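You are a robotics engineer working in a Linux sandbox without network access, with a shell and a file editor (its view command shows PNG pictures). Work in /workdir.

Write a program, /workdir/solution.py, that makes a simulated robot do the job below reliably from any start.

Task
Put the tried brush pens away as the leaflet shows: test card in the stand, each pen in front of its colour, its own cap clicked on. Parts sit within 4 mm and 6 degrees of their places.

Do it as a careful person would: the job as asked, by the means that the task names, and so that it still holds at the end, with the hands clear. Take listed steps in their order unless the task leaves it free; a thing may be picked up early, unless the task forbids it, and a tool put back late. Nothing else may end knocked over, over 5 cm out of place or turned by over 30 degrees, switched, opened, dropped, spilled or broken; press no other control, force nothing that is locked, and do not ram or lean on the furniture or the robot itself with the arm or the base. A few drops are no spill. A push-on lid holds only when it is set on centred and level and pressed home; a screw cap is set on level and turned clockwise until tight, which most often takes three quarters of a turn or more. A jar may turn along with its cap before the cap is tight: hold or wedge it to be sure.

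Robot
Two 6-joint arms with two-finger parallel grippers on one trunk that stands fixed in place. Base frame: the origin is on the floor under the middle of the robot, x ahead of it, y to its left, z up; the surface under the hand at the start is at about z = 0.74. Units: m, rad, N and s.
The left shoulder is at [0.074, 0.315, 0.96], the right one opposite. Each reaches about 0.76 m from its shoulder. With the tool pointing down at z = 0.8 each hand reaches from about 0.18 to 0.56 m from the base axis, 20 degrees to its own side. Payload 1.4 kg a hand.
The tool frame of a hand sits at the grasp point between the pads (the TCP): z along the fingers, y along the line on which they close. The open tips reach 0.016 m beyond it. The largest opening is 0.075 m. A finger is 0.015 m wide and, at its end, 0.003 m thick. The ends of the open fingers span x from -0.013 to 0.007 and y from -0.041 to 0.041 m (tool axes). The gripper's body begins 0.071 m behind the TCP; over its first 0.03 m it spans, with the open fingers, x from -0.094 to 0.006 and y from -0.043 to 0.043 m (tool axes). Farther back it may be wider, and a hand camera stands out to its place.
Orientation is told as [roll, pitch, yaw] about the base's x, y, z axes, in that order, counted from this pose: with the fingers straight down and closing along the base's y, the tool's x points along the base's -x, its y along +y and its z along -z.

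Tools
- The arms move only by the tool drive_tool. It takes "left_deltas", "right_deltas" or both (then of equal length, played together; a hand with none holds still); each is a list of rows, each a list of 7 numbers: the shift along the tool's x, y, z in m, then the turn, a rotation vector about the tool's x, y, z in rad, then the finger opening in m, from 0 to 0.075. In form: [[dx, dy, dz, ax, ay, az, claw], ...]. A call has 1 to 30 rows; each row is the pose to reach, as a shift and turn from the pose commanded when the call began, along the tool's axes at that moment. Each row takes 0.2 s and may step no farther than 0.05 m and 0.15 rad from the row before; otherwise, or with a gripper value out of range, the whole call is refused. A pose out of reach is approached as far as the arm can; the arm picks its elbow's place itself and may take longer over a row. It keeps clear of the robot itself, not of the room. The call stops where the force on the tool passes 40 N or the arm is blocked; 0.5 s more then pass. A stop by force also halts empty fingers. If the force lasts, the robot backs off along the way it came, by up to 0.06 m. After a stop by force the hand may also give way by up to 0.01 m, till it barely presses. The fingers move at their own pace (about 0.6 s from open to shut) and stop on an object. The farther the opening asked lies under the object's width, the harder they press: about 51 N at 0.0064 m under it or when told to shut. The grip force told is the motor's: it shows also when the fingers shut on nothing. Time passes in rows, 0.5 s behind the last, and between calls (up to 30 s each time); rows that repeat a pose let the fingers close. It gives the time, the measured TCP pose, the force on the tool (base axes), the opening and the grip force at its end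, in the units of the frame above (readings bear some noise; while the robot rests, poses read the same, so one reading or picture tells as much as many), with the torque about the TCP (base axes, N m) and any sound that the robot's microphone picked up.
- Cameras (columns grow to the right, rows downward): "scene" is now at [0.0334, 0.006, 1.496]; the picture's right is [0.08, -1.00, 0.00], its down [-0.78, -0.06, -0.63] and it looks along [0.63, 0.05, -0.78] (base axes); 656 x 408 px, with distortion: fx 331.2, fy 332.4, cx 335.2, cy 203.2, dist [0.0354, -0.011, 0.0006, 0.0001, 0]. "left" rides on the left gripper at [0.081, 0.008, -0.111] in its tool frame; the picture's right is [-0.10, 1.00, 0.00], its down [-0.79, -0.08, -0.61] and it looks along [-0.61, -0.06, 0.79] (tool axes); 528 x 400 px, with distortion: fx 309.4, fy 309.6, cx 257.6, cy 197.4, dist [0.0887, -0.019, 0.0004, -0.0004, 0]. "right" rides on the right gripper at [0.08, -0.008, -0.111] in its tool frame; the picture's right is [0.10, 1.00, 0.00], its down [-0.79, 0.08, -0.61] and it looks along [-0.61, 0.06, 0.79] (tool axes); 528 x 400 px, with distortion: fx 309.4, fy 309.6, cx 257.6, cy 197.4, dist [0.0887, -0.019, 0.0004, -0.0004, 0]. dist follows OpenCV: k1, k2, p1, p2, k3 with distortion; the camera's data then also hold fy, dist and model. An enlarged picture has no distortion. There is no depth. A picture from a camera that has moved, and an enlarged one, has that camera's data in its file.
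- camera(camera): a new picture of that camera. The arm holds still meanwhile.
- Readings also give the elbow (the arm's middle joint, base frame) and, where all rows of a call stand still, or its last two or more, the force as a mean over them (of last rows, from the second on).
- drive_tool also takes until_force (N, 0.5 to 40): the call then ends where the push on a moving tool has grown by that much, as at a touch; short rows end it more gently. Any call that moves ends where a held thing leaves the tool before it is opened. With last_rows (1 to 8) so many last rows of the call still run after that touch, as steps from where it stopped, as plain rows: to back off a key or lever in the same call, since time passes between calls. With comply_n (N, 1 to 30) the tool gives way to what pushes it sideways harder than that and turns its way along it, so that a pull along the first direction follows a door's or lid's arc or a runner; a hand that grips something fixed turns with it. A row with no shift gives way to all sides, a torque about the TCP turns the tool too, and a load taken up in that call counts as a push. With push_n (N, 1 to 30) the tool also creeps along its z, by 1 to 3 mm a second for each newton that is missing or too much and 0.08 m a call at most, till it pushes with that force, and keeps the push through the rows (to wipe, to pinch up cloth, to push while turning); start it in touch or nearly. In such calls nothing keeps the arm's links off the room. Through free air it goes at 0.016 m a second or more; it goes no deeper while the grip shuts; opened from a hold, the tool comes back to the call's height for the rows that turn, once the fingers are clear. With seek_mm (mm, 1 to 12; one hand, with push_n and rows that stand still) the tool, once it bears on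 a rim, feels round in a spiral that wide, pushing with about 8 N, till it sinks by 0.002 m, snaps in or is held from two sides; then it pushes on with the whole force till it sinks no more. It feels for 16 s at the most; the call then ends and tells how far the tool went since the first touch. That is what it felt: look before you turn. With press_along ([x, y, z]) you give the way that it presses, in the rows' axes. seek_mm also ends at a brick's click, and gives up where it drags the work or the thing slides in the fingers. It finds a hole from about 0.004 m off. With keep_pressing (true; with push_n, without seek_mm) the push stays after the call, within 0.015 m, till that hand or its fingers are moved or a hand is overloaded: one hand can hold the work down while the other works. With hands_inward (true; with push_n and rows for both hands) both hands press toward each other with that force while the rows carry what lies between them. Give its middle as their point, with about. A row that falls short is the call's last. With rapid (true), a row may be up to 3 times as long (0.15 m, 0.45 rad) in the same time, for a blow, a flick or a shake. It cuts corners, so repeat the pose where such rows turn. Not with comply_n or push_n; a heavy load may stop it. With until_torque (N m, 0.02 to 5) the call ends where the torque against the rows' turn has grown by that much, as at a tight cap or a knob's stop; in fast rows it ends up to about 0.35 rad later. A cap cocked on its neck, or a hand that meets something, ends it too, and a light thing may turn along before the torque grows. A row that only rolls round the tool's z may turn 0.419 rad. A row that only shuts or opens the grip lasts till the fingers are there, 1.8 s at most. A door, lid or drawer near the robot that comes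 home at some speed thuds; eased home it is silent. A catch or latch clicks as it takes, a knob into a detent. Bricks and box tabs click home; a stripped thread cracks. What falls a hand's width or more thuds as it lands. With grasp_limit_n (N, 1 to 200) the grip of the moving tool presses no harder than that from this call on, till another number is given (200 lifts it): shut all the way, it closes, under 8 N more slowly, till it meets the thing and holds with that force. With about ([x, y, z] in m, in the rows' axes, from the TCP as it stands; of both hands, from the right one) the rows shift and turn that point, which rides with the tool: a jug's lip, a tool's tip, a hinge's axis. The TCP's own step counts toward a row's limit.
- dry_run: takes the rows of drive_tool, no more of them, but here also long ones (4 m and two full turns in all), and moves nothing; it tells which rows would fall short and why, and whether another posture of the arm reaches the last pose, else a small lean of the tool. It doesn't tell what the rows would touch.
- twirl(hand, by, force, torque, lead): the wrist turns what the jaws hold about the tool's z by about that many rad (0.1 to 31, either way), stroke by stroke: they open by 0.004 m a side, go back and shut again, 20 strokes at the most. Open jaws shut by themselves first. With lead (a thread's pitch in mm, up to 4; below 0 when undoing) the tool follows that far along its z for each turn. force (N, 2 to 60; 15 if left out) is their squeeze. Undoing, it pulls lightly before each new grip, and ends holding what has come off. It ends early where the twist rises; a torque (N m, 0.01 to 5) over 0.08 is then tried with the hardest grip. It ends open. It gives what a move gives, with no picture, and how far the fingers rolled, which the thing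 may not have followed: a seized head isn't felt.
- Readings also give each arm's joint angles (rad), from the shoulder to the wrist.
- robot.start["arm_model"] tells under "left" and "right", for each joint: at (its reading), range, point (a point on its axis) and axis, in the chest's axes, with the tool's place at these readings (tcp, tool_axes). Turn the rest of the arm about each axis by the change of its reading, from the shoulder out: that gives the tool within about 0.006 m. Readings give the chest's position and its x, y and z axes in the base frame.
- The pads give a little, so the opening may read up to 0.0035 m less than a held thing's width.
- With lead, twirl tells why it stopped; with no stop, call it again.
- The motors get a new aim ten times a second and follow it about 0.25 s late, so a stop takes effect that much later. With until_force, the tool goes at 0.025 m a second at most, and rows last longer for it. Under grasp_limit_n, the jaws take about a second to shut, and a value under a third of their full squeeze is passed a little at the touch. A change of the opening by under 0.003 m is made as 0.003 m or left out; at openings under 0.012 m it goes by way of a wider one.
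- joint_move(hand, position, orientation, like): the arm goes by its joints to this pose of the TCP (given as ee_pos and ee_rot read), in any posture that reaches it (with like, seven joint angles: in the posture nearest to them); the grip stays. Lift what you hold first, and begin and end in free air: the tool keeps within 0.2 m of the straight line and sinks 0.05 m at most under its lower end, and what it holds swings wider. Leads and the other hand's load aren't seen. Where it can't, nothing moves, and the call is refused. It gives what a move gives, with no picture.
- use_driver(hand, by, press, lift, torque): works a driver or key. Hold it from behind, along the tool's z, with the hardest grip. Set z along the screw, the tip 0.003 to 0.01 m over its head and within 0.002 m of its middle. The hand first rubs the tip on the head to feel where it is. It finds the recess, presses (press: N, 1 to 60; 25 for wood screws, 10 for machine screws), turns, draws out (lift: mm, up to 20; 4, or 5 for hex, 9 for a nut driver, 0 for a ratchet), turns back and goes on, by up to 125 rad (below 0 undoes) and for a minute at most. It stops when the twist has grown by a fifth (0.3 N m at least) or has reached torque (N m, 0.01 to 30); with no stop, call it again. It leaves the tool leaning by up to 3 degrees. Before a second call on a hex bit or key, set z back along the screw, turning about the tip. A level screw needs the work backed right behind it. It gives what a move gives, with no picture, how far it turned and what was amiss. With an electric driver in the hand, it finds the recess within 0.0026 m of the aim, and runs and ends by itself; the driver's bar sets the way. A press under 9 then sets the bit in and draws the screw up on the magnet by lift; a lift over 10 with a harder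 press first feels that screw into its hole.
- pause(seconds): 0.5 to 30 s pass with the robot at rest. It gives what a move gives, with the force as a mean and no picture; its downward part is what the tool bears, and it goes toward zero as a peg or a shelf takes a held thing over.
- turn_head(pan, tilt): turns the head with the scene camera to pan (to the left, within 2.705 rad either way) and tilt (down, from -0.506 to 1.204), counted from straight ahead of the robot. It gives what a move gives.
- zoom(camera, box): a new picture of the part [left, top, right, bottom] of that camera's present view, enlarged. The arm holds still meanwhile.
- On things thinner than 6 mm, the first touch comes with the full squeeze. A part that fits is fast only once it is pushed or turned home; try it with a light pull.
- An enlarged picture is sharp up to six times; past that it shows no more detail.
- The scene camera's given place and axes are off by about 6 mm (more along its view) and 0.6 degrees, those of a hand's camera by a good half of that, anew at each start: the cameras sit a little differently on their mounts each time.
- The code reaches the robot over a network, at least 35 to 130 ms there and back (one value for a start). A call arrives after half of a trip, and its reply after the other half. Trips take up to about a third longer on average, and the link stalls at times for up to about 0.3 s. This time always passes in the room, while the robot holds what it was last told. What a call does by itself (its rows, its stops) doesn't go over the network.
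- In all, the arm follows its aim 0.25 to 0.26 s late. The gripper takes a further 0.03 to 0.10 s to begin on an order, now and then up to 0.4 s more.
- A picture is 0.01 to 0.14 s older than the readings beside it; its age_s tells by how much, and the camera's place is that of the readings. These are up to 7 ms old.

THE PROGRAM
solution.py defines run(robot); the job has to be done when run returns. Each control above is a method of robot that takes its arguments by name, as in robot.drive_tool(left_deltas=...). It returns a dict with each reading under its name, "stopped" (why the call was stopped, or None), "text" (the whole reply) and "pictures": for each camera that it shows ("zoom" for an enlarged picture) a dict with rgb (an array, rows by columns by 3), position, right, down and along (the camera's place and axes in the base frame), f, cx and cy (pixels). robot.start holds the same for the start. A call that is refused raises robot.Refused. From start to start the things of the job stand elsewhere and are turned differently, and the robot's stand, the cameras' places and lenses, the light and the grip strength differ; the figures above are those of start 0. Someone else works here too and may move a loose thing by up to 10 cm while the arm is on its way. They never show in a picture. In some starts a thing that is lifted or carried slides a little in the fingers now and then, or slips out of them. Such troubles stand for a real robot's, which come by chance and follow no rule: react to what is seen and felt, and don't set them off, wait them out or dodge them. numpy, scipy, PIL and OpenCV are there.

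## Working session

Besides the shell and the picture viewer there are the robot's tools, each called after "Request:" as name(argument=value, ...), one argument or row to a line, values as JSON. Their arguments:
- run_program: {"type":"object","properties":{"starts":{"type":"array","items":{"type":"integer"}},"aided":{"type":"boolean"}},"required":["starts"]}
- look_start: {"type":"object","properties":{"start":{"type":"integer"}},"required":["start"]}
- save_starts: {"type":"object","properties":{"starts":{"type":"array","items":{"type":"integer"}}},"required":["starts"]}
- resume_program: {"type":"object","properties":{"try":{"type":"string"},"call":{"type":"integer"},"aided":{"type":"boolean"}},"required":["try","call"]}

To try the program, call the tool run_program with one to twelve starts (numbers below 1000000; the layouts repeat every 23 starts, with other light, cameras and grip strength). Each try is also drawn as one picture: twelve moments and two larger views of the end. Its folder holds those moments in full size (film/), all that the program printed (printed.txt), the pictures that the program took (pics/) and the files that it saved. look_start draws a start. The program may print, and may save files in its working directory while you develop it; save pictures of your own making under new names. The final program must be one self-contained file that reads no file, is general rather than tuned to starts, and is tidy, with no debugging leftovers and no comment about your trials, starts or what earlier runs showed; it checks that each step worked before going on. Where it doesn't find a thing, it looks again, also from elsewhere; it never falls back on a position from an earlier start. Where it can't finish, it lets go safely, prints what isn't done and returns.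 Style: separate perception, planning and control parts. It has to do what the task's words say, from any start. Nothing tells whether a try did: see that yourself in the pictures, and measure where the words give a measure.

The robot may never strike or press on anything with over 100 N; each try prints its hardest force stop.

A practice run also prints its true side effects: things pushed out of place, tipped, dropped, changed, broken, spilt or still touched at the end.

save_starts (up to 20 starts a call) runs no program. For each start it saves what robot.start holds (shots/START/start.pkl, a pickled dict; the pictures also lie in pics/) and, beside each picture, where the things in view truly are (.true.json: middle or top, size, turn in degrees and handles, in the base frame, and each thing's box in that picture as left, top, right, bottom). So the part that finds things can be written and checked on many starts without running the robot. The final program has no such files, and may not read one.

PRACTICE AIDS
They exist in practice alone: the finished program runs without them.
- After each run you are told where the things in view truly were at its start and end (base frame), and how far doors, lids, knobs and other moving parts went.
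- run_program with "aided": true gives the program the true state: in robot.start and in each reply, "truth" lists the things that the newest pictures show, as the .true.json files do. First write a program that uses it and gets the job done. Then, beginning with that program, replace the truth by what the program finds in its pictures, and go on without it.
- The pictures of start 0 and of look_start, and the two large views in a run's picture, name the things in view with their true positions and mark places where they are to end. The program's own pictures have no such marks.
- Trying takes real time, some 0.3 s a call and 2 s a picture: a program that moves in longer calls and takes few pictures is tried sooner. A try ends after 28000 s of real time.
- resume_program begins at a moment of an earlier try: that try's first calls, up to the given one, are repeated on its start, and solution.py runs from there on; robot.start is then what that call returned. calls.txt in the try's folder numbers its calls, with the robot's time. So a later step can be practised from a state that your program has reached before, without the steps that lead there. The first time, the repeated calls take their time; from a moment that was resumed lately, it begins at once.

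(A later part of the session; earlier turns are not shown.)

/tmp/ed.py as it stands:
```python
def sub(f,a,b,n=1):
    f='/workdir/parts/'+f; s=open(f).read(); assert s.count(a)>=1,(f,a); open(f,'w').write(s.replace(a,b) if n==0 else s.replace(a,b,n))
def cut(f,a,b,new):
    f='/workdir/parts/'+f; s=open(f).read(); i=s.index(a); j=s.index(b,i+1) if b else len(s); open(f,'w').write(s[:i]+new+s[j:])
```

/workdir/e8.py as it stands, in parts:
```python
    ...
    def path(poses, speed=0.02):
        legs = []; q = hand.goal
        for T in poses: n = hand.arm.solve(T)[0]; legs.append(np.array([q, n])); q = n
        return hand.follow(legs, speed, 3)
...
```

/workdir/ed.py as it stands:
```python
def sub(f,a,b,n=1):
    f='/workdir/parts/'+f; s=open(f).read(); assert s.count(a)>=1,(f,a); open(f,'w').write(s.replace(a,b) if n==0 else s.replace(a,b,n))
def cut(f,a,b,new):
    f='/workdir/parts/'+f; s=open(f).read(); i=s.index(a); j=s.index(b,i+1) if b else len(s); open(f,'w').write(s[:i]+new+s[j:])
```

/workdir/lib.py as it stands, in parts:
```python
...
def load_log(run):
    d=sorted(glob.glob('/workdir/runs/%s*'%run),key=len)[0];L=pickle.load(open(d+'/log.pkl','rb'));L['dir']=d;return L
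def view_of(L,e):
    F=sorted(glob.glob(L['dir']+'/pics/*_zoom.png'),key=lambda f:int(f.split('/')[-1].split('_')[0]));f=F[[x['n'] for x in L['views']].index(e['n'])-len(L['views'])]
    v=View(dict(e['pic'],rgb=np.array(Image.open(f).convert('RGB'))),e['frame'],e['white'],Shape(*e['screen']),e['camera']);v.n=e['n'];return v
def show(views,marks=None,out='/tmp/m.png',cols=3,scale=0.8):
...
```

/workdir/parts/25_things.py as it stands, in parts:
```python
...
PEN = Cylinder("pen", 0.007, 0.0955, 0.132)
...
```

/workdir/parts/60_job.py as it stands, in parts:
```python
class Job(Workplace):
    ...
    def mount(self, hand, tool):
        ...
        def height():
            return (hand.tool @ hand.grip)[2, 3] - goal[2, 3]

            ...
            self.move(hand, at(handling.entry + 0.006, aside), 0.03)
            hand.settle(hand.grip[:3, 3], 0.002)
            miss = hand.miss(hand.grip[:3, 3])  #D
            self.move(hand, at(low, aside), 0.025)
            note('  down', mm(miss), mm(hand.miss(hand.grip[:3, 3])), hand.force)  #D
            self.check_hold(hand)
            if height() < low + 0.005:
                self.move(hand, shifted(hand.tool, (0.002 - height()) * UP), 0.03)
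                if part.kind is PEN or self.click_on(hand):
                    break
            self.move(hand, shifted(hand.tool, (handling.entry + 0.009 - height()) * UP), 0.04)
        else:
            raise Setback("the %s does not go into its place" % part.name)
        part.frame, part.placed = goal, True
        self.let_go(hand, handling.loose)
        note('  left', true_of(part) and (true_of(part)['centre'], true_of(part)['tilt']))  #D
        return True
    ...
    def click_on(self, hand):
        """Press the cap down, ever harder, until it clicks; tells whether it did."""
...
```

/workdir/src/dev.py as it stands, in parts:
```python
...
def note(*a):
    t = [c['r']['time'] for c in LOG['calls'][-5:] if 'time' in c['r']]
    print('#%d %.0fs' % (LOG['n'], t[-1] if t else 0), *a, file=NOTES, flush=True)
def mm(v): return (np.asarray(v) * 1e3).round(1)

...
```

```bash
cd /workdir && cat parts/25_things.py
```

```text
# ---- pens, caps and the card
#
# A pen's frame lies at its butt and a cap's at its mouth, with z up as they end in the stand.
# The card's lies in the middle of its lower edge, with z up and x out of its back.

class Cylinder:
    """A pen or a cap: a coloured body, maybe with a thinner point on it."""

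    def __init__(self, name, radius, body, length):
        self.name, self.radius, self.body, self.length = name, radius, body, length
        self.width, self.samples = 2 * radius, int(body / 0.002)
        self.middle = np.array([0.0, 0.0, body / 2])
        self.corners = box_corners([-radius, -radius, 0], [radius, radius, length])
        self.shape = rod([0, 0, 0], [0, 0, body], radius)
        if length > body:
            self.shape += rod([0, 0, body], [0, 0, length], 0.004)

    def bearings(self, frames, view):
        """The axis, the way across it and the way toward the eye that is square to it."""
        axis = frames[..., :3, 2]
        toward = unit(across(view.eye - frames[..., :3, 3], axis))
        return axis, np.cross(axis, toward), toward

    def probes(self, frames, view):
        """Points that should show the colour, and points just outside that should not."""
        axis, side, _ = (v[:, None] for v in self.bearings(frames, view))
        base, r = frames[:, None, :3, 3], self.radius
        along = np.linspace(0.004, self.body - 0.004, 8)[:, None]
        inner = [base + along * axis + share * r * side for share in (-0.65, 0.0, 0.65)]
        outer = [base + along * axis + share * r * side for share in (-1.4, 1.4)]
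        for end, sign in ((base, -1), (base + self.body * axis, 1)):
            sight = unit(view.eye - end)
            onward, bulge = sign * unit(across(axis, sight)), r * abs(dot(axis, sight))[..., None]
            shares = np.array([-0.35, -0.12, 0.12, 0.35])[:, None]
            inner.append(end + (bulge - 0.002) * onward + shares * r * side)
            outer.append(end + (bulge + 0.0025) * onward + shares * r * side)
        return np.concatenate(inner, 1), np.concatenate(outer, 1)

    def outline(self, frame, view):
        """The body's outline as the view shows it, in the form that fit_outline takes."""
        axis, side, toward = self.bearings(frame, view)
        line = frame[:3, 3] + np.linspace(0.003, self.body - 0.003, self.samples)[:, None] * axis
        lean = self.radius / norm(across(view.eye - line[0], axis))
        points = [line + self.radius * (sign * math.sqrt(max(0, 1 - lean ** 2)) * side + lean * toward)
                  for sign in (-1, 1)]
        onward, inside = [p + 1e-4 * axis for p in points], [line, line]
        angles = np.linspace(-1.1, 1.1, 11)[:, None]
        for end, sign in ((frame[:3, 3], -1), (frame[:3, 3] + self.body * axis, 1)):
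            bulge = -np.sign(dot(view.eye - end, sign * axis)) * toward
            for target, turned in ((points, angles), (onward, angles + 0.01)):
                target.append(end + (self.radius - 0.0003) * (np.cos(turned) * bulge + np.sin(turned) * side))
            inside.append(np.tile(end - sign * 0.01 * axis, (len(angles), 1)))
        points = np.vstack(points)
        return points, np.vstack(onward), np.vstack(inside), np.ones(len(points), bool)

    def marking(self, frame, view, colour):
        """How well the white marks and the point show where this way round has them."""
        _, side, toward = self.bearings(frame, view)

        def seen(low, high, depth):
            heights = np.linspace(low, high, 16)[:, None, None] * frame[:3, 2]
            angles = np.linspace(-0.6, 0.6, 5)[:, None]
            points = frame[:3, 3] + heights + depth * (np.cos(angles) * toward + np.sin(angles) * side)
            rgb = view.sample(view.project(points))
            shown = view.shows(points.reshape(-1, 3)).reshape(points.shape[:2])
            paleness = rgb.min(-1) / np.maximum(rgb.max(-1), 0.01)
            return paleness * shown, view.sample(view.project(points), view.tint(colour)) * shown

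        if self.length == self.body:
            ring = np.median(seen(0.001, 0.012, self.radius)[0], axis=1)
            return ring[3:12].max() - max(ring[:5].min(), ring[9:].min())
        return (seen(0.06, 0.09, self.radius)[0].mean()
                + seen(self.length - 0.013, self.length - 0.004, 0.001)[1].mean())

    def shows_seated(self, frame, view, colour):
        """Whether its colour shows where it stands clear of the stand and of the card's squares."""
        _, side, toward = self.bearings(frame, view)
        low, high, least = (0.035, 0.09, 0.2) if self.length > self.body else (0.011, 0.019, 0.5)
        heights = np.linspace(low, high, 16)
        angles = np.linspace(-0.7, 0.7, 5)[:, None]
        points = place(frame, np.outer(heights, UP))[:, None] + self.radius * (
            np.cos(angles) * toward + np.sin(angles) * side)
        return view.sample(view.project(points), view.filled(colour, frame[:3, 3])).mean() > least

    def reversed(self, frame):
        return frame @ pose(about(0, math.pi), [0, 0, self.body])


class Card:
    """The test card, known by its six squares of colour."""

    name = "card"
    width = CARD_THICKNESS
    SQUARE = np.array([[0, 0.016, 0.0154], [0, -0.016, 0.0174], [0, -0.0154, -0.0154], [0, 0.0154, -0.0174]])
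    middle = np.array([0.0, 0.0, CARD_HEIGHT / 2])
    corners = box_corners([-width / 2, -CARD_LENGTH / 2, 0], [width / 2, CARD_LENGTH / 2, CARD_HEIGHT])
    shape = block(corners[0], corners[-1], 0.01)
    squares = HOLES + [-width / 2, 0, 0.0826]

    def __init__(self):
        starts, ends = self.SQUARE, np.roll(self.SQUARE, 1, 0)
        line = (starts + np.linspace(0.13, 0.87, 5)[:, None, None] * (ends - starts)).reshape(-1, 3)
        onward = line + 0.01 * np.tile(ends - starts, (5, 1))
        self.edges, (self.inner, self.outer) = (
            [(self.squares[:, None] + points).reshape(-1, 3) for points in group]
            for group in ((line, onward, 0.9 * line), (0.65 * starts, 0.65 * (starts + ends))))

    def probes(self, frames, view):
        return place(frames, self.inner), place(frames, self.outer)

    def outline(self, frame, view):
        facing = dot(unit(view.eye - place(frame, self.middle)), -frame[:3, 0]) > 0.15
        return [place(frame, points) for points in self.edges] + [np.full(len(self.edges[0]), facing)]

    def colours(self, frame, view):
        """The squares' colours from left to right; None unless each shows once."""
        pixels = view.project(place(frame, self.inner)).reshape(6, 4, 2)
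        shares = np.array([view.sample(pixels, view.tint(name)).mean(1) for name in COLOURS])
        names = [list(COLOURS)[i] for i in shares.argmax(0)]
        return names if len(set(names)) == 6 and shares.max(0).min() > 0.3 else None


PEN = Cylinder("pen", 0.007, 0.0955, 0.132)
CAP = Cylinder("cap", 0.0075, 0.045, 0.045)
CARD = Card()


def likeness(views, kind, colour, frames):
    """How well a part at each frame fills its colour in the views; 1 at best."""
    total = 0.0
    for view in views:
        image = view.tint(colour) if kind is CARD else view.filled(colour, place(frames[0], kind.middle))
        inner, outer = (view.sample(view.project(points), image).mean(1) for points in kind.probes(frames, view))
        total = total + inner - outer
    return total / len(views)


class Guess:
    """A part's pose, with its spread in shift and turn about the axes of a pivot frame."""

    def __init__(self, frame, pivot, shift, turn):
        self.frame, self.pivot = frame, pivot
        self.spread = np.r_[np.broadcast_to(shift, 3), np.broadcast_to(turn, 3)]

    def moved(self, x):
        return self.pivot @ nudge(x) @ inverse(self.pivot) @ self.frame


def search(views, kind, colour, guess, random):
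    """The move from a guess that makes a part fill its colour best."""
    mean, covariance = np.zeros(6), np.eye(6) * 1.5
    for _ in range(7):
        x = np.vstack([mean, random.multivariate_normal(mean, covariance, 700)])
        score = likeness(views, kind, colour, guess.moved(x * guess.spread)) - 0.008 * dot(x, x)
        best = x[np.argsort(-score)[:40]]
        mean, covariance = best[:10].mean(0), 1.3 * np.cov(best.T) + 1e-4 * np.eye(6)
    return mean * guess.spread


def measure(views, kind, colour, guess, random=None):
    """A part's pose from its edges in some views, and the Fit.

    Each view may be off sideways by its slack, and may show the part a little thicker or
    thinner than it is. With `random`, a wide search comes first.
    """
    spread = np.r_[guess.spread, np.ravel([[view.slack, view.slack, 0.00015] for view in views])]
    start = np.zeros(len(spread))
    if random is not None:
        start[:6] = search(views, kind, colour, guess, random)

    def outline(x, view):
        *aside, swell = x[6:].reshape(-1, 3)[views.index(view)]
        points, onward, inside, wanted = kind.outline(shifted(guess.moved(x[:6]), view.frame[:3, :2] @ aside), view)
        outward = swell * unit(points - inside)
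        return points + outward, onward + outward, inside, wanted

    fit = fit_outline(views, outline, edges_of(colour), spread, (0.004, 0.003, 0.002, 0.001), 0.0001, start)
    return guess.moved(fit.x[:6]), fit


def right_way_round(views, kind, colour, frame):
    """A cylinder's frame or its reverse, as its marks tell, and how plainly they tell."""
    lead = sum(kind.marking(frame, view, colour) - kind.marking(kind.reversed(frame), view, colour)
               for view in views)
    return (frame if lead > 0 else kind.reversed(frame)), abs(lead)


def find_cylinders(view, kind, colour, screen):
    """Blobs that may be such a part on the table, best first: for each its likeness and
    its rough frames, lying and (for a cap) standing."""
    centre = view.at_height(view.size / 2, TABLE_Z)
    scale = view.pixels_per_metre(centre)
    mask = cv2.morphologyEx((view.filled(colour, centre) > 0.5).astype(np.uint8), cv2.MORPH_OPEN,
                            np.ones((int(0.003 * scale) + 1,) * 2))
    _, _, stats, centres = cv2.connectedComponentsWithStats(mask)
    lying = [(about(2, yaw)[:, 0], TABLE_Z + 0.014) for yaw in np.arange(24) * math.pi / 24]
    postures = [lying] if kind is PEN else [lying, [(UP, BOARD_Z + kind.body / 2)]]
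    found = []
    for area, centre in zip(stats[1:, 4] / scale ** 2, centres[1:]):
        spot = view.at_height(centre, TABLE_Z + 0.015)
        if 0.15 < area / (kind.width * kind.body) < 1.9 and not screen.hides(view.eye, spot[None])[0]:
            best = []
            for ways in postures:
                frames = np.array([upright_on(axis, view.at_height(centre, z) - share * kind.body * axis)
                                   for axis, z in ways for share in np.linspace(0.2, 0.8, 13)])
                scores = likeness([view], kind, colour, frames)
                best.append((scores.max(), frames[scores.argmax()]))
            best.sort(key=lambda item: -item[0])
            found.append((best[0][0], [frame for _, frame in best]))
    return sorted(found, key=lambda item: -item[0])


def resting_guess(kind, frame, shift):
    """A guess for a part that rests on something: loose sideways, firm in height and tilt."""
    tilt = 0.02 if abs(frame[2, 2]) > 0.9 else 0.12 if kind is CAP else 0.04
    return Guess(frame, pose(position=place(frame, kind.middle)), [shift, shift, 0.004], [tilt, tilt, 0.15])


def card_guess(frame):
    """A guess for the card as it stands in its rest."""
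    return Guess(frame, frame, [0.005, 0.005, 0.0005], [0.003, 0.02, 0.05])


def pin_down(views, kind, colour, frames, random):
    """The pose of a resting cylinder from its rough frames, and how well it fits (2 at best)."""
    results = []
    for frame in frames:
        if kind is CAP and frame[2, 2] > 0.9:
            frame = upright_on(UP, frame[:3, 3])
        frame, fit = measure(views, kind, colour, resting_guess(kind, frame, 0.005), random)
        seeing = [view for view in views if view.shows(place(frame, [kind.middle]))[0]]
        if seeing:
            if abs(frame[2, 2]) < 0.9:
                frame = right_way_round(seeing, kind, colour, frame)[0]
            results.append((frame, fit.support + likeness(seeing, kind, colour, frame[None])[0]))
    return max(results, key=lambda result: result[1], default=(None, 0.0))


# ---- the things that stand about; their frames lie on the floor under their middles

BOARD_Z, CARD_REST_Z = 0.748, 0.746


def match_upright(view, image, points, weights, low, high, step):
    """The frame (x, y and yaw between low and high) at which weighted points of a thing
    gather most from an image, and how much."""
    low, high = np.array(low, float), np.array(high, float)
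    steps = np.array([step, step, step / norm(points[:, :2]).max()])
    scale = view.pixels_per_metre(np.r_[(low + high)[:2] / 2, TABLE_Z])

    def ranked(places, share):
        blurred = cv2.GaussianBlur(image, (0, 0), max(0.4 * share * step * scale, 0.8))
        frames = pose(about(2, places[:, 2]), places * [1, 1, 0])
        scores = np.concatenate([view.sample(view.project(place(some, points)), blurred) @ weights
                                 for some in np.array_split(frames, 1 + len(frames) // 2000)])
        return places[np.argsort(-scores)], scores.max()

    def grid(low, high, share):
        return np.array(list(itertools.product(*map(np.arange, low, high + 1e-9, share * steps))))

    places, results = ranked(grid(low, high, 1), 1)[0], []
    for _ in range(5):
        best, places = places[0], places[abs((places - places[0]) / steps).max(1) > 1.5]
        for share in (1 / 3, 1 / 9):
            finer, score = ranked(grid(best - 4 * share * steps, best + 4 * share * steps, share), share)
            best = finer[0]
        results.append((pose(about(2, best[2]), best * [1, 1, 0]), score))
    return max(results, key=lambda result: result[1])


def weighted(inner, outer):
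    return np.vstack([inner, outer]), np.r_[np.full(len(inner), 1 / len(inner)), np.full(len(outer), -1 / len(outer))]


def rectangle(half_x, half_y, z):
    corners = np.array([[-half_x, -half_y, z], [half_x, -half_y, z], [half_x, half_y, z], [-half_x, half_y, z]])
    return np.vstack([np.linspace(a, b, 8, endpoint=False) for a, b in zip(corners, np.roll(corners, 1, 0))])


class Board:
    """A wooden board of a known size, with fittings on it."""

    def __init__(self, half_x, half_y, z, fittings):
        self.corners = box_corners([-half_x, -half_y, TABLE_Z], [half_x, half_y, z])
        self.shape = sum(fittings, block(self.corners[0], self.corners[-1], 0.01))
        inner = np.vstack([rectangle(half_x - 0.004, half_y - 0.004, z), rectangle(half_x / 2, half_y / 2, z)[::2]])
        self.pattern = weighted(inner, rectangle(half_x + 0.005, half_y + 0.005, z - 0.003))

    def find(self, view, near, reach):
        """Its frame within reach of a point, and its likeness."""
        image = np.maximum(view.tint("wood"), 0.5 * view.tint("any"))
        return match_upright(view, image, *self.pattern, [*near[:2] - reach, -1.6], [*near[:2] + reach, 1.6], 0.012)


PEN_REST = Board(0.045, 0.125, 0.745, [block([x - 0.006, -0.125, TABLE_Z], [x + 0.006, 0.125, 0.759], 0.008)
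                                       for x in (-0.033, 0.033)])
PEG_BOARD = Board(0.045, 0.07, BOARD_Z, [rod([x, y, TABLE_Z], [x, y, 0.76], 0.0045)
                                         for x in (-0.025, 0.025) for y in (-0.05, 0.0, 0.05)])
CARD_REST = block([-0.027, -0.06, -0.006], [0.023, 0.06, 0.016])


def in_rest(card_frame):
    return card_frame[2, 3] < CARD_REST_Z + 0.003


def find_card(view, low, high):
    """The rough frame of the card standing in its rest, and its likeness."""
    raised = pose(position=[0, 0, CARD_REST_Z])
    points, weights = weighted(place(raised, CARD.inner), place(raised, CARD.outer))
    frame, score = match_upright(view, view.tint("any"), points, weights, [*low, -1.1], [*high, 1.1], 0.008)
    return frame @ raised, score


def on_leaflet(y, z):
    """Points on the leaflet's leaning face."""
    y, z = np.broadcast_arrays(y, z)
    return np.stack([0.72 * (z - 0.873), y, z], -1).reshape(-1, 3)


LEAFLET_CORNERS = on_leaflet([[-0.215], [0.215]], [TABLE_Z, 1.01])
LEAFLET = Shape(hull(np.vstack([LEAFLET_CORNERS - [0.008, 0, 0], LEAFLET_CORNERS * [0, 1, 1] + [0.11, 0, 0]])),
                np.vstack([chain_of_balls(LEAFLET_CORNERS[a], LEAFLET_CORNERS[b], 0.005, 0.03)
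                           for a, b in ((0, 1), (1, 3), (3, 2))]))


def find_leaflet(view, stand):
    """The frame of the leaflet behind the stand, from the lines between its pictures."""
    grey = view.rgb.mean(-1)
    size = 2 * int(0.003 * view.pixels_per_metre(stand[:3, 3])) + 1
    lines = np.minimum(1 - grey / cv2.morphologyEx(grey, cv2.MORPH_CLOSE, np.ones((size, size))), 0.1)
    columns, rows = np.array([[-0.206], [-0.069], [0.069], [0.206]]), np.array([[0.74], [0.75], [0.854]])
    inner, *outer = (np.vstack([on_leaflet(columns + aside, np.linspace(0.765, 0.945, 20)),
                                on_leaflet(np.linspace(-0.2, 0.2, 16), rows + aside)])
                     for aside in (0.0, -0.005, 0.005))
    x, y = stand[:2, 3]
    return match_upright(view, lines, *weighted(inner, np.vstack(outer)),
                         [x + 0.13, y - 0.12, -0.3], [x + 0.33, y + 0.24, 0.3], 0.006)
```

```bash
cd /workdir && sed -n 175,203p runs/021_start250/notes.txt | cut -c1-170
```

```text
#502 961s pick orange pen left 1.41 phi-60 s45 0.032 dip 61
#505 969s   close_in left miss [-2.4  0.4 -1.1]
#509 973s   grip phi-59 s51 -> phi-59 s49 1 0.91 err[6 2 2] tilt 90.7/90
#509 973s hand over left 1.33 phi-120 s82
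#514 983s   grip phi-59 s49 -> phi-60 s48 1 0.74 err[4 1 1] tilt 44.3/44
#516 989s   close_in right miss [2.1 0.6 0.4]
#522 994s   grip phi-120 s81 -> phi-121 s81 1 0.69 err[3 2 1] tilt 44.6/44
#522 994s mount right 0.00 phi-121 s81
#527 1005s   sight r1.4:39/65 s0.5:0/0 l0.3:57/76 1 [-1.1 -0.2 -1.2 -0.1  0.7  0.3] err[2 0 1] tilt 1.3/1
#530 1013s   down [ 3.7 -0.3  4.6] [-3.4 -4.2 -7.8] [-0.7  0.1  6.2]
#534 1015s   sight r1.4:54/64 s0.5:0/0 l0.3:46/80 1 [ 2.1  0.4  0.6 -0.4  1.1  0.6] err[ 2 -1  1] tilt 2.1/2
#537 1023s   down [6.  0.1 6.3] [-1.5 -4.2 -5.4] [-1.3 -0.5  5.6]
#541 1025s   sight r1.4:50/64 s0.5:0/0 l0.3:46/79 1 [-0.3  0.  -0.1  0.1  0.6 -0.3] err[2 1 1] tilt 1.8/2
#544 1033s   down [ 5.4 -0.9  4.1] [-4.  -2.7 -6. ] [-3.2 -3.6  2.8]
#548 1036s   sight r1.4:53/66 s0.5:0/0 l0.3:47/80 1 [ 0.5 -0.5  0.3 -0.2  3.5  0.4] err[ 3 -2  0] tilt 1.9/2
#551 1043s   down [ 3.2 -1.6  2.7] [-2.  -3.2 -5.3] [-4.2 -2.7  4.3]
#555 1046s   sight r1.8:51/65 s0.5:0/0 l0.3:47/80 1 [ 0.1  0.1  0.2 -0.3  2.3  0.5] err[ 2 -2  0] tilt 1.6/2
#558 1053s   down [5.6 0.9 6.8] [-0.7 -3.1 -4.9] [-1.5 -0.8  5. ]
#562 1056s   sight r1.4:47/64 s0.5:0/0 l0.3:47/78 1 [-1.4  0.2 -0.7  0.1  0.3 -0.3] err[1 0 1] tilt 1.7/2
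#565 1063s   down [ 2.8 -0.7  1.2] [-1.9 -2.8 -6.3] [-1.6 -1.4  4.4]
#569 1066s   sight r1.4:50/65 s0.5:0/0 l0.3:48/80 1 [ 1.1 -0.4  0.4 -0.3  0.7  0.6] err[ 3 -1  1] tilt 1.5/2
#572 1073s   down [ 3.1 -0.3  3.1] [-1.8 -2.6 -5.4] [-1.7 -0.2  5.9]
#576 1075s   sight r1.4:47/65 s0.5:0/0 l0.3:45/80 2 [ 0.7  0.2  0.7  0.3  4.4 -0.5] err[ 3 -2  0] tilt 1.9/2
#579 1083s   down [5.4 1.  5.1] [-1.5 -3.4 -4.6] [-4.2 -3.2  5.5]
#582 1090s   left ([0.634, 0.058, 0.845], 1)
#582 1090s DONE orange pen True ([0.634, 0.058, 0.845], 1)
#586 1103s stand [ 0. -0. -0.]
#586 1103s NOT SEATED orange pen
#602 1114s seek orange pen 0.59 err[ 75   5 -90] tilt 89.9/1
```

```bash
cd /workdir && cat e12.py | head -80; cat build.sh; cat lib.py | head -60
```

```text
_run = run
def run(robot):
    LOG['card'] = 1
    try: _run(robot)
    except Exception: print(traceback.format_exc()[-400:]); note(traceback.format_exc()[-900:])
    finally: dump()
#!/bin/bash
# build.sh [experiment.py] [watchdog seconds]: dev build; build.sh final: the plain program (lines ending in #D dropped)
cd /workdir
if [ "$1" = final ]; then cat parts/*.py | grep -v '#D$' > solution.py; else
{ cat parts/*.py; sed "s/WATCH/${2:-1500}/" src/dev.py; [ -n "$1" ] && cat $1; } > solution.py; fi
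python3 -m py_compile solution.py
import glob,pickle,sys,json,time
for _f in sorted(glob.glob('/workdir/parts/*.py')): exec(compile(open(_f).read(),_f,'exec'))
np.set_printoptions(precision=4,suppress=True,linewidth=170)
from PIL import Image
def load_log(run):
    d=sorted(glob.glob('/workdir/runs/%s*'%run),key=len)[0];L=pickle.load(open(d+'/log.pkl','rb'));L['dir']=d;return L
def view_of(L,e):
    F=sorted(glob.glob(L['dir']+'/pics/*_zoom.png'),key=lambda f:int(f.split('/')[-1].split('_')[0]));f=F[[x['n'] for x in L['views']].index(e['n'])-len(L['views'])]
    v=View(dict(e['pic'],rgb=np.array(Image.open(f).convert('RGB'))),e['frame'],e['white'],Shape(*e['screen']),e['camera']);v.n=e['n'];return v
def show(views,marks=None,out='/tmp/m.png',cols=3,scale=0.8):
    ims=[]
    for k,v in enumerate(views):
        im=np.ascontiguousarray((v.rgb*235).clip(0,255).astype('u1'))
        if marks:
            for P,c in marks(k,v):
                for p in v.project(np.reshape(P,(-1,3))):
                    if abs(p).max()<5000: cv2.circle(im,tuple((p*8).round().astype(int)),9,c,-1,cv2.LINE_AA,3)
        cv2.putText(im,str(getattr(v,'n',k)),(3,16),0,0.55,(255,0,255),1);ims.append(cv2.resize(im,None,fx=scale,fy=scale,interpolation=cv2.INTER_AREA))
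    h=max(i.shape[0] for i in ims);w=max(i.shape[1] for i in ims);M=np.zeros((h*((len(ims)+cols-1)//cols),w*min(cols,len(ims)),3),'u1')
    for k,i in enumerate(ims): M[k//cols*h:k//cols*h+i.shape[0],k%cols*w:k%cols*w+i.shape[1]]=i
    cv2.imwrite(out,M[...,::-1])
import os
if os.path.exists('/tmp/m.png'): os.remove('/tmp/m.png')
class _U(pickle.Unpickler):
    def persistent_load(self,k): return globals()[k]
def load_job(run,name='known'):
    d=sorted(glob.glob('/workdir/runs/%s*'%run),key=len)[0];return _U(open(d+'/state_%s.pkl'%name,'rb')).load()[0]
```

```bash
cd /workdir && grep "SETBACK\|NOT SEATED" runs/021_*/notes.txt | cut -c10-130 | grep -v "no way to take the orange" | head -40; cat src/dev.py | head -70
```

```text
start231/notes.txt:#469 942s SETBACK out of the right hand's reach 
start231/notes.txt:#475 951s SETBACK out of the right hand's reach 
start231/notes.txt:#695 1378s SETBACK out of the right hand's reach 
start231/notes.txt:#806 1571s SETBACK the blue cap does not go into its place 
start231/notes.txt:#893 1714s SETBACK the blue cap does not go into its place 
start235/notes.txt:#129 298s SETBACK the left hand was stopped: stopped in row 29 (left hand): the force on the tool pass
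start235/notes.txt:#146 329s SETBACK out of the left hand's reach 
start235/notes.txt:#258 523s SETBACK the red pen does not go into its place 
start235/notes.txt:#319 621s SETBACK the red pen does not go into its place 
start235/notes.txt:#377 705s SETBACK the red pen does not go into its place 
start235/notes.txt:#435 788s SETBACK the red pen does not go into its place 
start235/notes.txt:#532 962s SETBACK the orange pen does not go into its place 
start235/notes.txt:#590 1049s SETBACK the orange pen does not go into its place 
start235/notes.txt:#649 1137s SETBACK the orange pen does not go into its place 
start235/notes.txt:#706 1220s SETBACK the orange pen does not go into its place 
start235/notes.txt:#985 1712s SETBACK the right hand's fingers have met something 
start237/notes.txt:#217 456s SETBACK the right hand missed the yellow pen 
start248/notes.txt:#349 710s SETBACK the red cap is not where it was 
start248/notes.txt:#367 742s SETBACK the red cap is not where it was 
start248/notes.txt:#385 773s SETBACK the red cap is not where it was 
start250/notes.txt:#143 323s SETBACK out of the left hand's reach 
start250/notes.txt:#184 421s SETBACK out of the left hand's reach 
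start250/notes.txt:#205 467s SETBACK the left hand was stopped: stopped in row 26 (left hand): the force on the tool pass
start250/notes.txt:#224 505s SETBACK out of the left hand's reach 
start250/notes.txt:#341 711s SETBACK the red pen does not go into its place 
start250/notes.txt:#400 799s SETBACK the red pen does not go into its place 
start250/notes.txt:#459 888s SETBACK the red pen does not go into its place 
start250/notes.txt:#586 1103s NOT SEATED orange pen
start250/notes.txt:#963 1700s SETBACK in survey the right hand was stopped on its way: it cannot get there 
start250/notes.txt:#997 1730s SETBACK the red cap is not where it was 
start251/notes.txt:#521 1064s SETBACK the right hand's fingers have met something 
start251/notes.txt:#539 1092s SETBACK the right hand's fingers have met something 


# ---- development only
import faulthandler, pickle, time, traceback, os
faulthandler.dump_traceback_later(WATCH, exit=True)
np.set_printoptions(precision=4, suppress=True, linewidth=170)
LOG = dict(views=[], calls=[], n=0)
_call, _look = Rig.call, Rig.look
def call(self, control, **kw):
    LOG['n'] += 1
    t = time.time(); r = _call(self, control, **kw)
    LOG['calls'].append(dict(q={h.name: h.joints for h in self.hands.values()}, n=LOG['n'], control=control, kw=kw, real=time.time() - t, tag=LOG.get('tag'), r={k: v for k, v in r.items() if k != 'pictures'}))
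    for x in r.get('truth') or []: LOG.setdefault('truth', {})[x['name']] = x
    if 'pictures' in r and 'zoom' in r['pictures']: LOG['pic'] = {k: v for k, v in r['pictures']['zoom'].items() if k != 'rgb'}
    return r
def look(self, camera, points, margin=0.01, screen=Shape()):
    v = _look(self, camera, points, margin, screen)
    LOG['views'].append(dict(n=LOG['n'], camera=camera, pic=LOG['pic'], frame=v.frame, white=self.whites[camera], screen=(v.screen.solids, v.screen.balls), tag=LOG.get('tag'),
                             joints={h.name: h.joints for h in self.hands.values()}, widths={h.name: h.width for h in self.hands.values()},
                             errors={h.name: h.arm.errors for h in self.hands.values()}, truth=self.reply.get('truth'), loads={h.name: (h.load.name, h.grip) for h in self.hands.values() if h.load}))
    v.n = LOG['n']
    return v
Rig.call, Rig.look = call, look
def dump(): pickle.dump(LOG, open('log.pkl', 'wb'))
class _P(pickle.Pickler):
    def persistent_id(self, o):
        if isinstance(o, type) and globals().get(o.__name__) is o and o.__module__ == __name__: return o.__name__
        for k in ('PEN', 'CAP', 'CARD'):
            if o is globals().get(k, self): return k
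class _U(pickle.Unpickler):
    def persistent_load(self, k): return globals()[k]
def save_state(job, name):
    robot = job.rig.robot; job.rig.robot = None
    with open('state_%s.pkl' % name, 'wb') as f: _P(f).dump((job, LOG['n']))
    job.rig.robot = robot
    note('state', name)
def load_state(robot, path):
    job, LOG['n'] = _U(open(path, 'rb')).load(); job.rig.robot = robot
    return job

def true_of(part): return LOG.get('truth', {}).get({'pen': '%s brush pen', 'cap': '%s pen cap', 'card': 'pen test card%.0s'}[part.kind.name] % part.colour)
def off(job, part, frame):
    x = true_of(part); st = LOG.get('truth', {}).get('pink pen stand')
    if not x or not st: return ''
    W = pose(np.eye(3), np.array(st['centre']) + [-0.0178, 0, 0.02]) @ inverse(job.stand)
    mid = CARD.middle if part.kind is CARD else np.array([0, 0, part.kind.length / 2])
    return 'err%s tilt %.1f/%s' % (((place(W @ frame, mid) - x['centre']) * 1e3).round().astype(int), np.degrees(np.arccos(min(1, (W @ frame)[2, 2]))), x['tilt'])
def desc(H, part=None):
    p = pinched_at(H); t = inverse(H)
    if part.kind is CARD: return 'y%.0f z%.0f a%.1f f%+.0f' % (p[1] * 1e3, p[2] * 1e3, np.degrees(np.arctan2(t[1, 2], -t[2, 2])), t[0, 1])
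    return 'phi%.0f s%.0f' % (np.degrees(np.arctan2(H[0, 2], H[2, 2])), place(inverse(H), PAD)[2] * 1e3)
NOTES = open('notes.txt', 'w')
def note(*a):
    t = [c['r']['time'] for c in LOG['calls'][-5:] if 'time' in c['r']]
    print('#%d %.0fs' % (LOG['n'], t[-1] if t else 0), *a, file=NOTES, flush=True)
def mm(v): return (np.asarray(v) * 1e3).round(1)

_send = Hand.send
def send(self, rows, **o):
    r = _send(self, rows, **o); LOG.setdefault('sends', []).append(dict(n=LOG['n'], hand=self.name, rows=np.array(rows), q=self.joints, goal=self.goal, o=o, known=self.command_known)); return r
Hand.send = send
```

```bash
cd /workdir && cat > /tmp/e.py <<'EOF'
from ed import *
sub('60_job.py', '''                if part.kind is PEN or self.click_on(hand):''', '''                note('  deep', mm(height()), hand.force)  #D
                if height() < 0.01 and (part.kind is PEN or self.click_on(hand)):''')
EOF
PYTHONPATH=. python3 /tmp/e.py; grep -n -B8 -A4 "missed the yellow" runs/021_start237/notes.txt | cut -c1-150; echo; grep -B3 -A3 "red cap is not" runs/021_start248/notes.txt | cut -c1-150 | head -30; echo; grep -B3 -A1 "met something" runs/021_start251/notes.txt runs/021_start235/notes.txt -h| cut -c1-150
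```

```text
63-#192 408s pick yellow pen left 1.34 phi-90 s30 0.032 dip 89
64-#195 416s   close_in left miss [ 1.9 -0.6  0.6]
65-#199 421s   grip phi-90 s29 -> phi-90 s28 1 0.91 err[ 2  0 -1] tilt 91.3/90
66-#199 421s hand over left 1.07 phi-135 s82
67-#206 437s   grip phi-90 s28 -> phi-81 s28 2 0.65 err[ 3 -9 -2] tilt 45.4/40
68-#206 437s hand over left 1.00 phi-135 s82
69-#211 443s   grip phi-81 s28 -> phi-81 s28 2 0.65 err[ 3 -9 -2] tilt 42.1/36
70-#214 451s   close_in right miss [-0.9  1.3  3. ]
71:#217 456s SETBACK the right hand missed the yellow pen 
72-#217 456s hand over left 1.00 phi-135 s82
73-#225 474s   grip phi-81 s28 -> phi-94 s29 2 0.76 err[0 0 2] tilt 32.7/32
74-#225 474s hand over left 1.79 phi-120 s82
75-#230 482s   grip phi-94 s29 -> phi-94 s28 2 0.64 err[ 0 -1  2] tilt 22.7/23

#343 696s state 343
#347 707s   seen True (array([-0.3, -0.2,  0.5]), 'err[ 1 -1 -1] tilt 0.9/0')
#349 710s   seen False (array([0.4, 0.5, 0.1]), 'err[ 1  0 -1] tilt 0.4/0')
#349 710s SETBACK the red cap is not where it was 
#350 713s DONE red cap False ([0.452, -0.287, 0.77], 0)
#354 721s stand False
#362 728s seek red cap 1.88 err[ 2 -1 -3] tilt 0.2/0
#362 728s state 362
#367 742s   seen False (array([-0.9, -0.1,  1.7]), 'err[ 1  0 -1] tilt 0.5/0')
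#367 742s SETBACK the red cap is not where it was 
#368 744s DONE red cap False ([0.452, -0.287, 0.77], 0)
#372 752s stand False
#380 759s seek red cap 1.90 err[ 2 -2  0] tilt 0.2/0
#380 759s state 380
#385 773s   seen False (array([-1.3,  0.6, -0.3]), 'err[ 0 -1 -1] tilt 0.5/0')
#385 773s SETBACK the red cap is not where it was 
#386 776s DONE red cap False ([0.452, -0.287, 0.77], 0)
#390 784s stand False
#398 790s seek red cap 1.89 err[0 0 0] tilt 0.4/0

#518 1056s   seen True (array([-3.9, -1.2, -0.8]), 'err[ 3  1 -2] tilt 89.8/90')
#518 1056s pick orange cap right 3.98 phi-45 s4 0.033 dip 45
#521 1064s   close_in right miss [-6.8 -0.1 -4.7]
#521 1064s SETBACK the right hand's fingers have met something 
#522 1066s DONE orange cap False ([0.556, -0.237, 0.756], 90)
--
#536 1084s   seen True (array([ 0.7, -3.2,  1.4]), 'err[ 1 -1  0] tilt 91.9/90')
#536 1084s pick orange cap right 4.09 phi-75 s35 0.033 dip 77
#539 1092s   close_in right miss [ 5.4  0.4 -9.5]
#539 1092s SETBACK the right hand's fingers have met something 
#540 1095s DONE orange cap False ([0.557, -0.237, 0.756], 90)
--
#981 1702s   seen True (array([-0.3,  0.5,  1.4]), 'err[-3 -3  1] tilt 89.7/90')
#982 1705s pick red pen right 0.77 phi-105 s82 0.032 dip 75
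#985 1712s   close_in right miss [-5.5 -4.7 -1.6]
#985 1712s SETBACK the right hand's fingers have met something 
#986 1715s DONE red pen False ([0.378, 0.094, 0.747], 90)
```

```bash
cd /workdir && cat parts/20_vision.py
```

```text
# =============================================================================
# Perception
# =============================================================================

# Hue, half the range of hues (degrees) and least saturation.
COLOURS = {"red": (0, 13, 0.50), "orange": (24, 9, 0.68), "yellow": (50, 14, 0.57),
           "green": (120, 42, 0.38), "blue": (226, 14, 0.45), "purple": (278, 32, 0.38)}
WOOD = (38, 17, 0.32)


def project_with_lens(lens, points):
    """Pixels of points, given in the camera's frame, in its plain picture."""
    xy = points[..., :2] / np.maximum(points[..., 2:], 1e-3)
    r2 = np.minimum(dot(xy, xy), 2.0)[..., None]
    xy = xy * (1 + lens["dist"][0] * r2 + lens["dist"][1] * r2 ** 2)
    return xy * [lens["f"], lens["fy"]] + [lens["cx"], lens["cy"]]


class View:
    """An enlarged, white-balanced picture, with its camera's pose in the world.

    The screen is the shape of what is known to stand in the way, and the slack is how far
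    the camera's pose may be off sideways.
    """

    def __init__(self, picture, frame, white=(1.0, 1.0, 1.0), screen=Shape(), camera="scene"):
        self.f = picture["f"]
        self.centre = np.array([picture["cx"], picture["cy"]])
        self.rgb = cv2.GaussianBlur(picture["rgb"].astype(np.float32), (0, 0), 0.8) / np.float32(white) / 255
        self.size = np.array(self.rgb.shape[1::-1])
        self.frame = frame
        self.screen = screen
        self.camera = camera
        self.slack = 0.002 if camera == "scene" else 0.001
        self.tints = {}

    @property
    def eye(self):
        return self.frame[:3, 3]

    def local(self, points):
        return (points - self.eye) @ self.frame[:3, :3]

    def project(self, points):
        local = self.local(points)
        return local[..., :2] / np.maximum(local[..., 2:], 1e-3) * self.f + self.centre

    def pixels_per_metre(self, points):
        return self.f / np.maximum(self.local(points)[..., 2], 1e-3)

    def ray(self, pixels):
        xy = (np.asarray(pixels) - self.centre) / self.f
        return unit(np.concatenate([xy, np.ones(xy.shape[:-1] + (1,))], -1) @ self.frame[:3, :3].T)

    def at_height(self, pixels, z):
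        ray = self.ray(pixels)
        return self.eye + ray * ((z - self.eye[2]) / ray[..., 2:])

    def holds(self, pixels, border=2.0):
        return ((pixels > border) & (pixels < self.size - 1 - border)).all(-1)

    def shows(self, points, margin=0.001):
        """Which points lie in the picture and not behind the screen."""
        return (self.holds(self.project(points)) & (self.local(points)[:, 2] > 0.02)
                & ~self.screen.hides(self.eye, points, margin))

    def sample(self, pixels, image=None):
        """Values of the picture at an array (rows, columns, 2) of pixels."""
        pixels = np.asarray(pixels, np.float32)
        return cv2.remap(self.rgb if image is None else image, pixels[..., 0], pixels[..., 1],
                         cv2.INTER_LINEAR,
                         borderMode=cv2.BORDER_REPLICATE if image is None else cv2.BORDER_CONSTANT)

    def tint(self, colour):
        """How surely each pixel has a colour, "any" of them, or that of "wood"."""
        if colour == "any":
            return np.max([self.tint(name) for name in COLOURS], axis=0)
        if colour not in self.tints:
            middle, half, least = WOOD if colour == "wood" else COLOURS[colour]
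            hue, saturation, value = cv2.split(cv2.cvtColor(self.rgb, cv2.COLOR_RGB2HSV))
            off = abs((hue - middle + 180) % 360 - 180)
            self.tints[colour] = (np.clip((half - off) / 4 + 0.5, 0, 1) * np.clip(value / 0.04 - 1.5, 0, 1)
                                  * np.clip((saturation - least) / 0.08 + 0.5, 0, 1))
        return self.tints[colour]

    def filled(self, colour, point):
        """The tint with gaps closed that are as small as the white marks on a part at a point."""
        size = 2 * int(np.clip(0.0035 * self.pixels_per_metre(point), 1, 15)) + 1
        if (colour, size) not in self.tints:
            brush = cv2.getStructuringElement(cv2.MORPH_ELLIPSE, (size, size))
            self.tints[colour, size] = cv2.morphologyEx(self.tint(colour), cv2.MORPH_CLOSE, brush)
        return self.tints[colour, size]


def white_of(pictures):
    """A camera's colour cast, from the bright, pale parts of its pictures."""
    rgb = np.vstack([p["rgb"][::4, ::4].reshape(-1, 3) for p in pictures]).astype(float) + 1
    level = rgb.mean(1)
    usable = rgb[(level > np.percentile(level, 45)) & (rgb.max(1) < 250)]
    if len(usable) < 200:
        usable = rgb[level > np.percentile(level, 45)]
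    white = np.median(usable / usable.mean(1, keepdims=True), axis=0)
    return white * np.percentile(level, 75) / 200


# ---- fitting outlines to edges

def profiles(view, pixels, normals, reach, image=None):
    """The picture along each outward normal, every half pixel, and the offsets."""
    offsets = np.arange(-math.ceil(reach + 6), math.ceil(reach + 6) + 0.1, 0.5)
    return view.sample(pixels[:, None] + offsets[:, None] * normals[:, None], image), offsets


def colour_steps(rgb):
    steps = np.zeros(rgb.shape[:2])
    steps[:, 2:-2] = norm(rgb[:, 4:] - rgb[:, :-4])
    return steps


def peak_of(strength, offsets):
    """Where each row is greatest, between samples, and the index there."""
    index = np.clip(strength.argmax(1), 1, len(offsets) - 2)
    rows = np.arange(len(index))
    a, b, c = (strength[rows, index + k] for k in (-1, 0, 1))
    shift = np.clip((a - c) / np.minimum(2 * (a - 2 * b + c), -1e-9), -1, 1)
    return offsets[index] + shift * (offsets[1] - offsets[0]), index


def beside(values, index, shift):
    return values[np.arange(len(index)), np.clip(index + shift, 0, values.shape[1] - 1)]


def dark_edges(view, pixels, normals, reach):
    """The edges where something dark gives way to the stand's pale top."""
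    rgb, offsets = profiles(view, pixels, normals, reach.max())
    grey = rgb.mean(-1)
    rise = np.zeros_like(grey)
    rise[:, 2:-2] = grey[:, 4:] - grey[:, :-4]
    found, index = peak_of(rise * (abs(offsets) <= reach[:, None] + 0.5), offsets)
    inner, outer = beside(grey, index, -3), beside(rgb, index, 5)
    pale = (outer.min(1) > 0.6 * outer.max(1)) & (outer.mean(1) > 0.35)
    return found, pale & (inner < 0.87 * outer.mean(1)) & (abs(found) <= reach + 0.5)


def any_edges(view, pixels, normals, reach):
    """The strongest change of colour along each normal."""
    rgb, offsets = profiles(view, pixels, normals, reach.max())
    steps = colour_steps(rgb)
    found, index = peak_of(steps * (abs(offsets) <= reach[:, None] + 0.5), offsets)
    return found, (beside(steps, index, 0) > 0.04) & (abs(found) <= reach)


def edges_of(colour):
    """A finder of the edges where a colour ends."""

    def find(view, pixels, normals, reach):
        rgb, offsets = profiles(view, pixels, normals, reach.max())
        tint = profiles(view, pixels, normals, reach.max(), view.tint(colour))[0]
        sums = np.cumsum(tint, 1)
        fall = np.zeros_like(tint)
        fall[:, 8:-8] = (2 * sums[:, 8:-8] - sums[:, :-16] - sums[:, 16:]) / 8
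        nearness = np.clip(1 - 0.3 * (offsets / (reach[:, None] + 1.5)) ** 2, 0, 1)
        rough, index = peak_of(fall * nearness * (abs(offsets) <= reach[:, None] + 1.5), offsets)
        window = abs(offsets - rough[:, None] - 0.7) <= 2.3
        found = peak_of(colour_steps(rgb) * window, offsets)[0]
        return found, (beside(fall, index, 0) > 0.4) & (abs(found) <= reach + 1)

    return find


class Fit:
    """The result of fit_outline: parameters, their covariance, and the edges that agree."""

    def __init__(self, x, covariance, agree, sought):
        self.x, self.covariance, self.agree, self.sought = x, covariance, agree, sought

    @property
    def support(self):
        return sum(a.sum() for a in self.agree) / max(1, sum(s.sum() for s in self.sought))

    @property
    def count(self):
        return int(sum(a.sum() for a in self.agree))


def fit_outline(views, outline, find_edges, spread, reaches, noise=0.0002, start=0.0):
    """Fit parameters x, known to be zero within a spread, so that an outline meets edges.

    outline(x, view) gives points, a second point along the outline for each, one inside it,
    and which of them to seek. The search narrows through the reaches (in metres).
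    """
    spread = np.asarray(spread, float)
    x, prior = np.zeros(len(spread)) + start, np.diag(1 / spread ** 2)
    hessian, agree, sought = prior, [], []
    for reach in reaches:
        terms, sought = [], []
        for view in views:
            points, onward, inside, wanted = outline(x, view)
            pixels, scale = view.project(points), view.pixels_per_metre(points)
            normals = unit(view.project(onward) - pixels)[:, ::-1] * [1, -1]
            normals *= np.where(dot(normals, view.project(inside) - pixels) > 0, -1, 1)[:, None]
            wanted = wanted & view.shows(points)
            found, valid = np.zeros(len(points)), np.zeros(len(points), bool)
            if wanted.any():
                found[wanted], valid[wanted] = find_edges(
                    view, pixels[wanted], normals[wanted], np.clip(reach * scale[wanted], 1.5, 60))
            terms.append((view, normals, dot(pixels, normals) + found, valid, scale))
            sought.append(wanted)

        def misses(at):
            return np.concatenate([(dot(view.project(outline(at, view)[0]), normals) - edge) / scale
                                   for view, normals, edge, _, scale in terms])

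        valid = np.concatenate([term[3] for term in terms])
        sigma = noise + 0.35 / np.concatenate([term[4] for term in terms])
        miss = misses(x)
        steps = np.diag(np.minimum(spread, 1e-3) * 0.02)
        slopes = np.stack([(misses(x + step) - miss) / step.sum() for step in steps], 1)
        change = np.zeros(len(x))
        for tolerance in (reach, reach / 2, reach / 4, reach / 6):
            weight = valid / (1 + ((miss + slopes @ change) / np.maximum(tolerance, 1.5 * sigma)) ** 2) ** 2
            weight = weight / (2 * sigma) ** 2
            hessian = prior + slopes.T @ (slopes * weight[:, None])
            change = -np.linalg.solve(hessian, prior @ x + slopes.T @ (weight * miss))
        x = x + change
        good = valid & (abs(miss + slopes @ change) < 2 * sigma)
        agree = np.split(good, np.cumsum([len(s) for s in sought])[:-1])
    return Fit(x, np.linalg.inv(hessian), agree, sought)


# ---- the stand

SLOT, BORDER = 6, 7


def stand_outline():
    """Edges on the stand's top: points, onward points, inside points, and to what each
    belongs (a hole's number, SLOT or BORDER)."""
    angles = np.linspace(0, 2 * math.pi, 20, endpoint=False)
    ring = np.c_[np.cos(angles), np.sin(angles), 0 * angles]
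    pieces = [(hole + HOLE_RADIUS * ring, ring, i) for i, hole in enumerate(HOLES)]
    for x, side, owner in ((SLOT_X - SLOT_WIDTH / 2, -1, SLOT), (SLOT_X + SLOT_WIDTH / 2, 1, SLOT),
                           (STAND_FRONT, -1, BORDER), (STAND_BACK, 1, BORDER)):
        pieces.append((np.linspace([x, -0.121, 0], [x, 0.121, 0], 30), [[side, 0, 0]] * 30, owner))
    for side in (-1, 1):
        y = side * STAND_LENGTH / 2
        pieces.append((np.linspace([-0.012, y, 0], [0.047, y, 0], 10), [[0, side, 0]] * 10, BORDER))
    points, outward = (np.vstack([piece[i] for piece in pieces]) for i in (0, 1))
    owners = np.concatenate([[owner] * len(piece) for piece, _, owner in pieces])
    return (points, points + 1e-4 * np.cross(UP, outward), points - 1e-3 * outward), owners


STAND_EDGES, STAND_OWNERS = stand_outline()


def find_holes(view, low, high):
    """The pixels of the six holes, left to right, sought between two corners; or None."""
    step = 0.001
    x, y = np.meshgrid(np.arange(low[0], high[0], step), np.arange(low[1], high[1], step), indexing="ij")
    ground = np.stack([x, y, np.full(x.shape, STAND_Z)], -1)
    grey = cv2.GaussianBlur(view.sample(view.project(ground)).mean(-1), (0, 0), 1.0)
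    around = cv2.morphologyEx(grey, cv2.MORPH_CLOSE, cv2.getStructuringElement(cv2.MORPH_ELLIPSE, (25, 25)))
    dark = cv2.morphologyEx((grey < 0.74 * around).astype(np.uint8), cv2.MORPH_OPEN, np.ones((5, 5)))
    _, _, stats, centres = cv2.connectedComponentsWithStats(dark)
    round_ones = ((stats[:, 4] > 50) & (stats[:, 2:4].max(1) < 25)
                  & (stats[:, 4] > 0.55 * stats[:, 2] * stats[:, 3]))
    spots = np.asarray(low) + step * centres[round_ones][:, ::-1]
    best, least = None, 0.005
    for first, last in itertools.permutations(spots, 2):
        span = first - last
        if 0.165 < span[1] < 0.265 and abs(span[0]) < 0.7 * span[1]:
            distances = norm(np.linspace(first, last, 6)[:, None] - spots)
            if distances.min(1).max() < least:
                best, least = spots[distances.argmin(1)], distances.min(1).max()
    return None if best is None else view.project(np.c_[best, np.full(6, STAND_Z)])


def register_on_stand(view, stand, shift, turn, reaches):
    """Correct a view's pose, known to a shift and a turn, by the stand's edges.

    The holes and the slot are sought first, then the border too. Returns the last fit.
    """
    given = view.frame

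    def outline(x, _):
        seen = given @ inverse(given @ nudge(x)) @ stand
        return [place(seen, points) for points in STAND_EDGES] + [wanted]

    spread = [shift] * 3 + [turn] * 3
    wanted = STAND_OWNERS != BORDER
    fit = fit_outline([view], outline, dark_edges, spread, reaches, noise=0.00005)
    wanted = np.ones_like(wanted)
    fit = fit_outline([view], outline, any_edges, spread, (0.0012, 0.0008), noise=0.00005, start=fit.x)
    view.frame = given @ nudge(fit.x)
    return fit


def register_near(view, stand, point, load):
    """Correct a view by what it shows of the stand beside a load; its slack then holds near a point."""
    screen, view.screen = view.screen, view.screen + load
    fit = register_on_stand(view, stand, 0.0015, 0.004, (0.003, 0.002, 0.0015))
    view.screen = screen
    sight = view.local(point)
    slopes = across(np.vstack([np.eye(3), np.cross(np.eye(3), sight)]), unit(sight))
    view.slack = 0.0002 + math.sqrt(np.trace(slopes.T @ fit.covariance @ slopes) / 2)


def follow_stand(view, stand):
    """The pose of the stand, which may have slid a little, from a view of known pose; or None."""
    def moved(x):
        return stand @ pose(about(2, x[2]), [x[0], x[1], 0.0])

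    def outline(x, _):
        return [place(moved(x), points) for points in STAND_EDGES] + [STAND_OWNERS != BORDER]

    fit = fit_outline([view], outline, dark_edges, [0.004, 0.004, 0.03], (0.005, 0.003, 0.002, 0.001), 0.00005)
    return moved(fit.x) if fit.count > 30 else None


def sight_stand(view, stand):
    """The pose of a roughly known camera from the whole stand, and its covariance; or None."""
    pixels = find_holes(view, stand[:2, 3] - [0.12, 0.22], stand[:2, 3] + [0.12, 0.22])
    if pixels is None:
        return None
    rough, spread = view.frame, np.array([0.012] * 3 + [0.06] * 3)

    def misses(x):
        view.frame = rough @ nudge(x * spread)
        return np.r_[(view.project(place(stand, HOLES)) - pixels).ravel(), x]

    view.frame = rough @ nudge(least_squares(misses, np.zeros(6)).x * spread)
    fit = register_on_stand(view, stand, 0.03, 0.15, (0.006, 0.004, 0.002, 0.0015))
    return (view.frame, fit.covariance) if fit.count > 170 else None


def locate_stand(view):
    """The stand's level pose in a view of the head camera, or None."""
    pixels = find_holes(view, (0.3, -0.5), (0.9, 0.5))
    if pixels is None:
        return None
    holes = view.at_height(pixels, STAND_Z)
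    along = holes[0] - holes[-1]
    return pose(about(2, math.atan2(-along[0], along[1])), holes.mean(0))


def calibrate(arm, sightings):
    """Fit an arm's errors to sightings: joint readings, camera pose and its covariance.

    Returns each sighting's remaining miss in standard deviations.
    """
    joints, frames, covariances = (np.array(part) for part in zip(*sightings))
    wobble = np.diag(np.array([0.0006] * 3 + [0.002] * 3) ** 2)
    whiten = np.linalg.inv(np.linalg.cholesky(covariances + wobble))

    def misses(x):
        arm.errors = Arm.USUAL_ERRORS + x * Arm.ERROR_SPREAD
        miss = gap(np.eye(4), inverse(frames) @ arm.camera(joints))
        return np.r_[(whiten @ miss[..., None]).ravel(), x]

    start = (arm.errors - Arm.USUAL_ERRORS) / Arm.ERROR_SPREAD
    x = least_squares(misses, start, max_nfev=15).x
    x = least_squares(misses, x, loss="soft_l1", f_scale=2.5, max_nfev=15).x
    return np.sqrt((misses(x)[:-len(x)].reshape(-1, 6) ** 2).mean(1))
```

```bash
cd /workdir && cat > /tmp/a.py <<'EOF'
import sys; sys.path.insert(0,'/workdir')
from lib import *
L=load_log('021_start237');V=[view_of(L,e) for e in L['views'] if e['n'] in (203,204,205,206,210,211)]
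print([(v.n,v.camera) for v in V])
L=load_log('021_start248');W=[view_of(L,e) for e in L['views'] if e['n'] in (349,367,385,352,353,354)]
print([(v.n,v.camera) for v in W])
show(V[:3]+W,scale=0.7)
EOF
OMP_NUM_THREADS=1 python3 /tmp/a.py
```

```text
[(205, 'right'), (206, 'left'), (210, 'right'), (211, 'left')]
[(349, 'left'), (353, 'scene'), (354, 'scene'), (367, 'left'), (385, 'left')]
```

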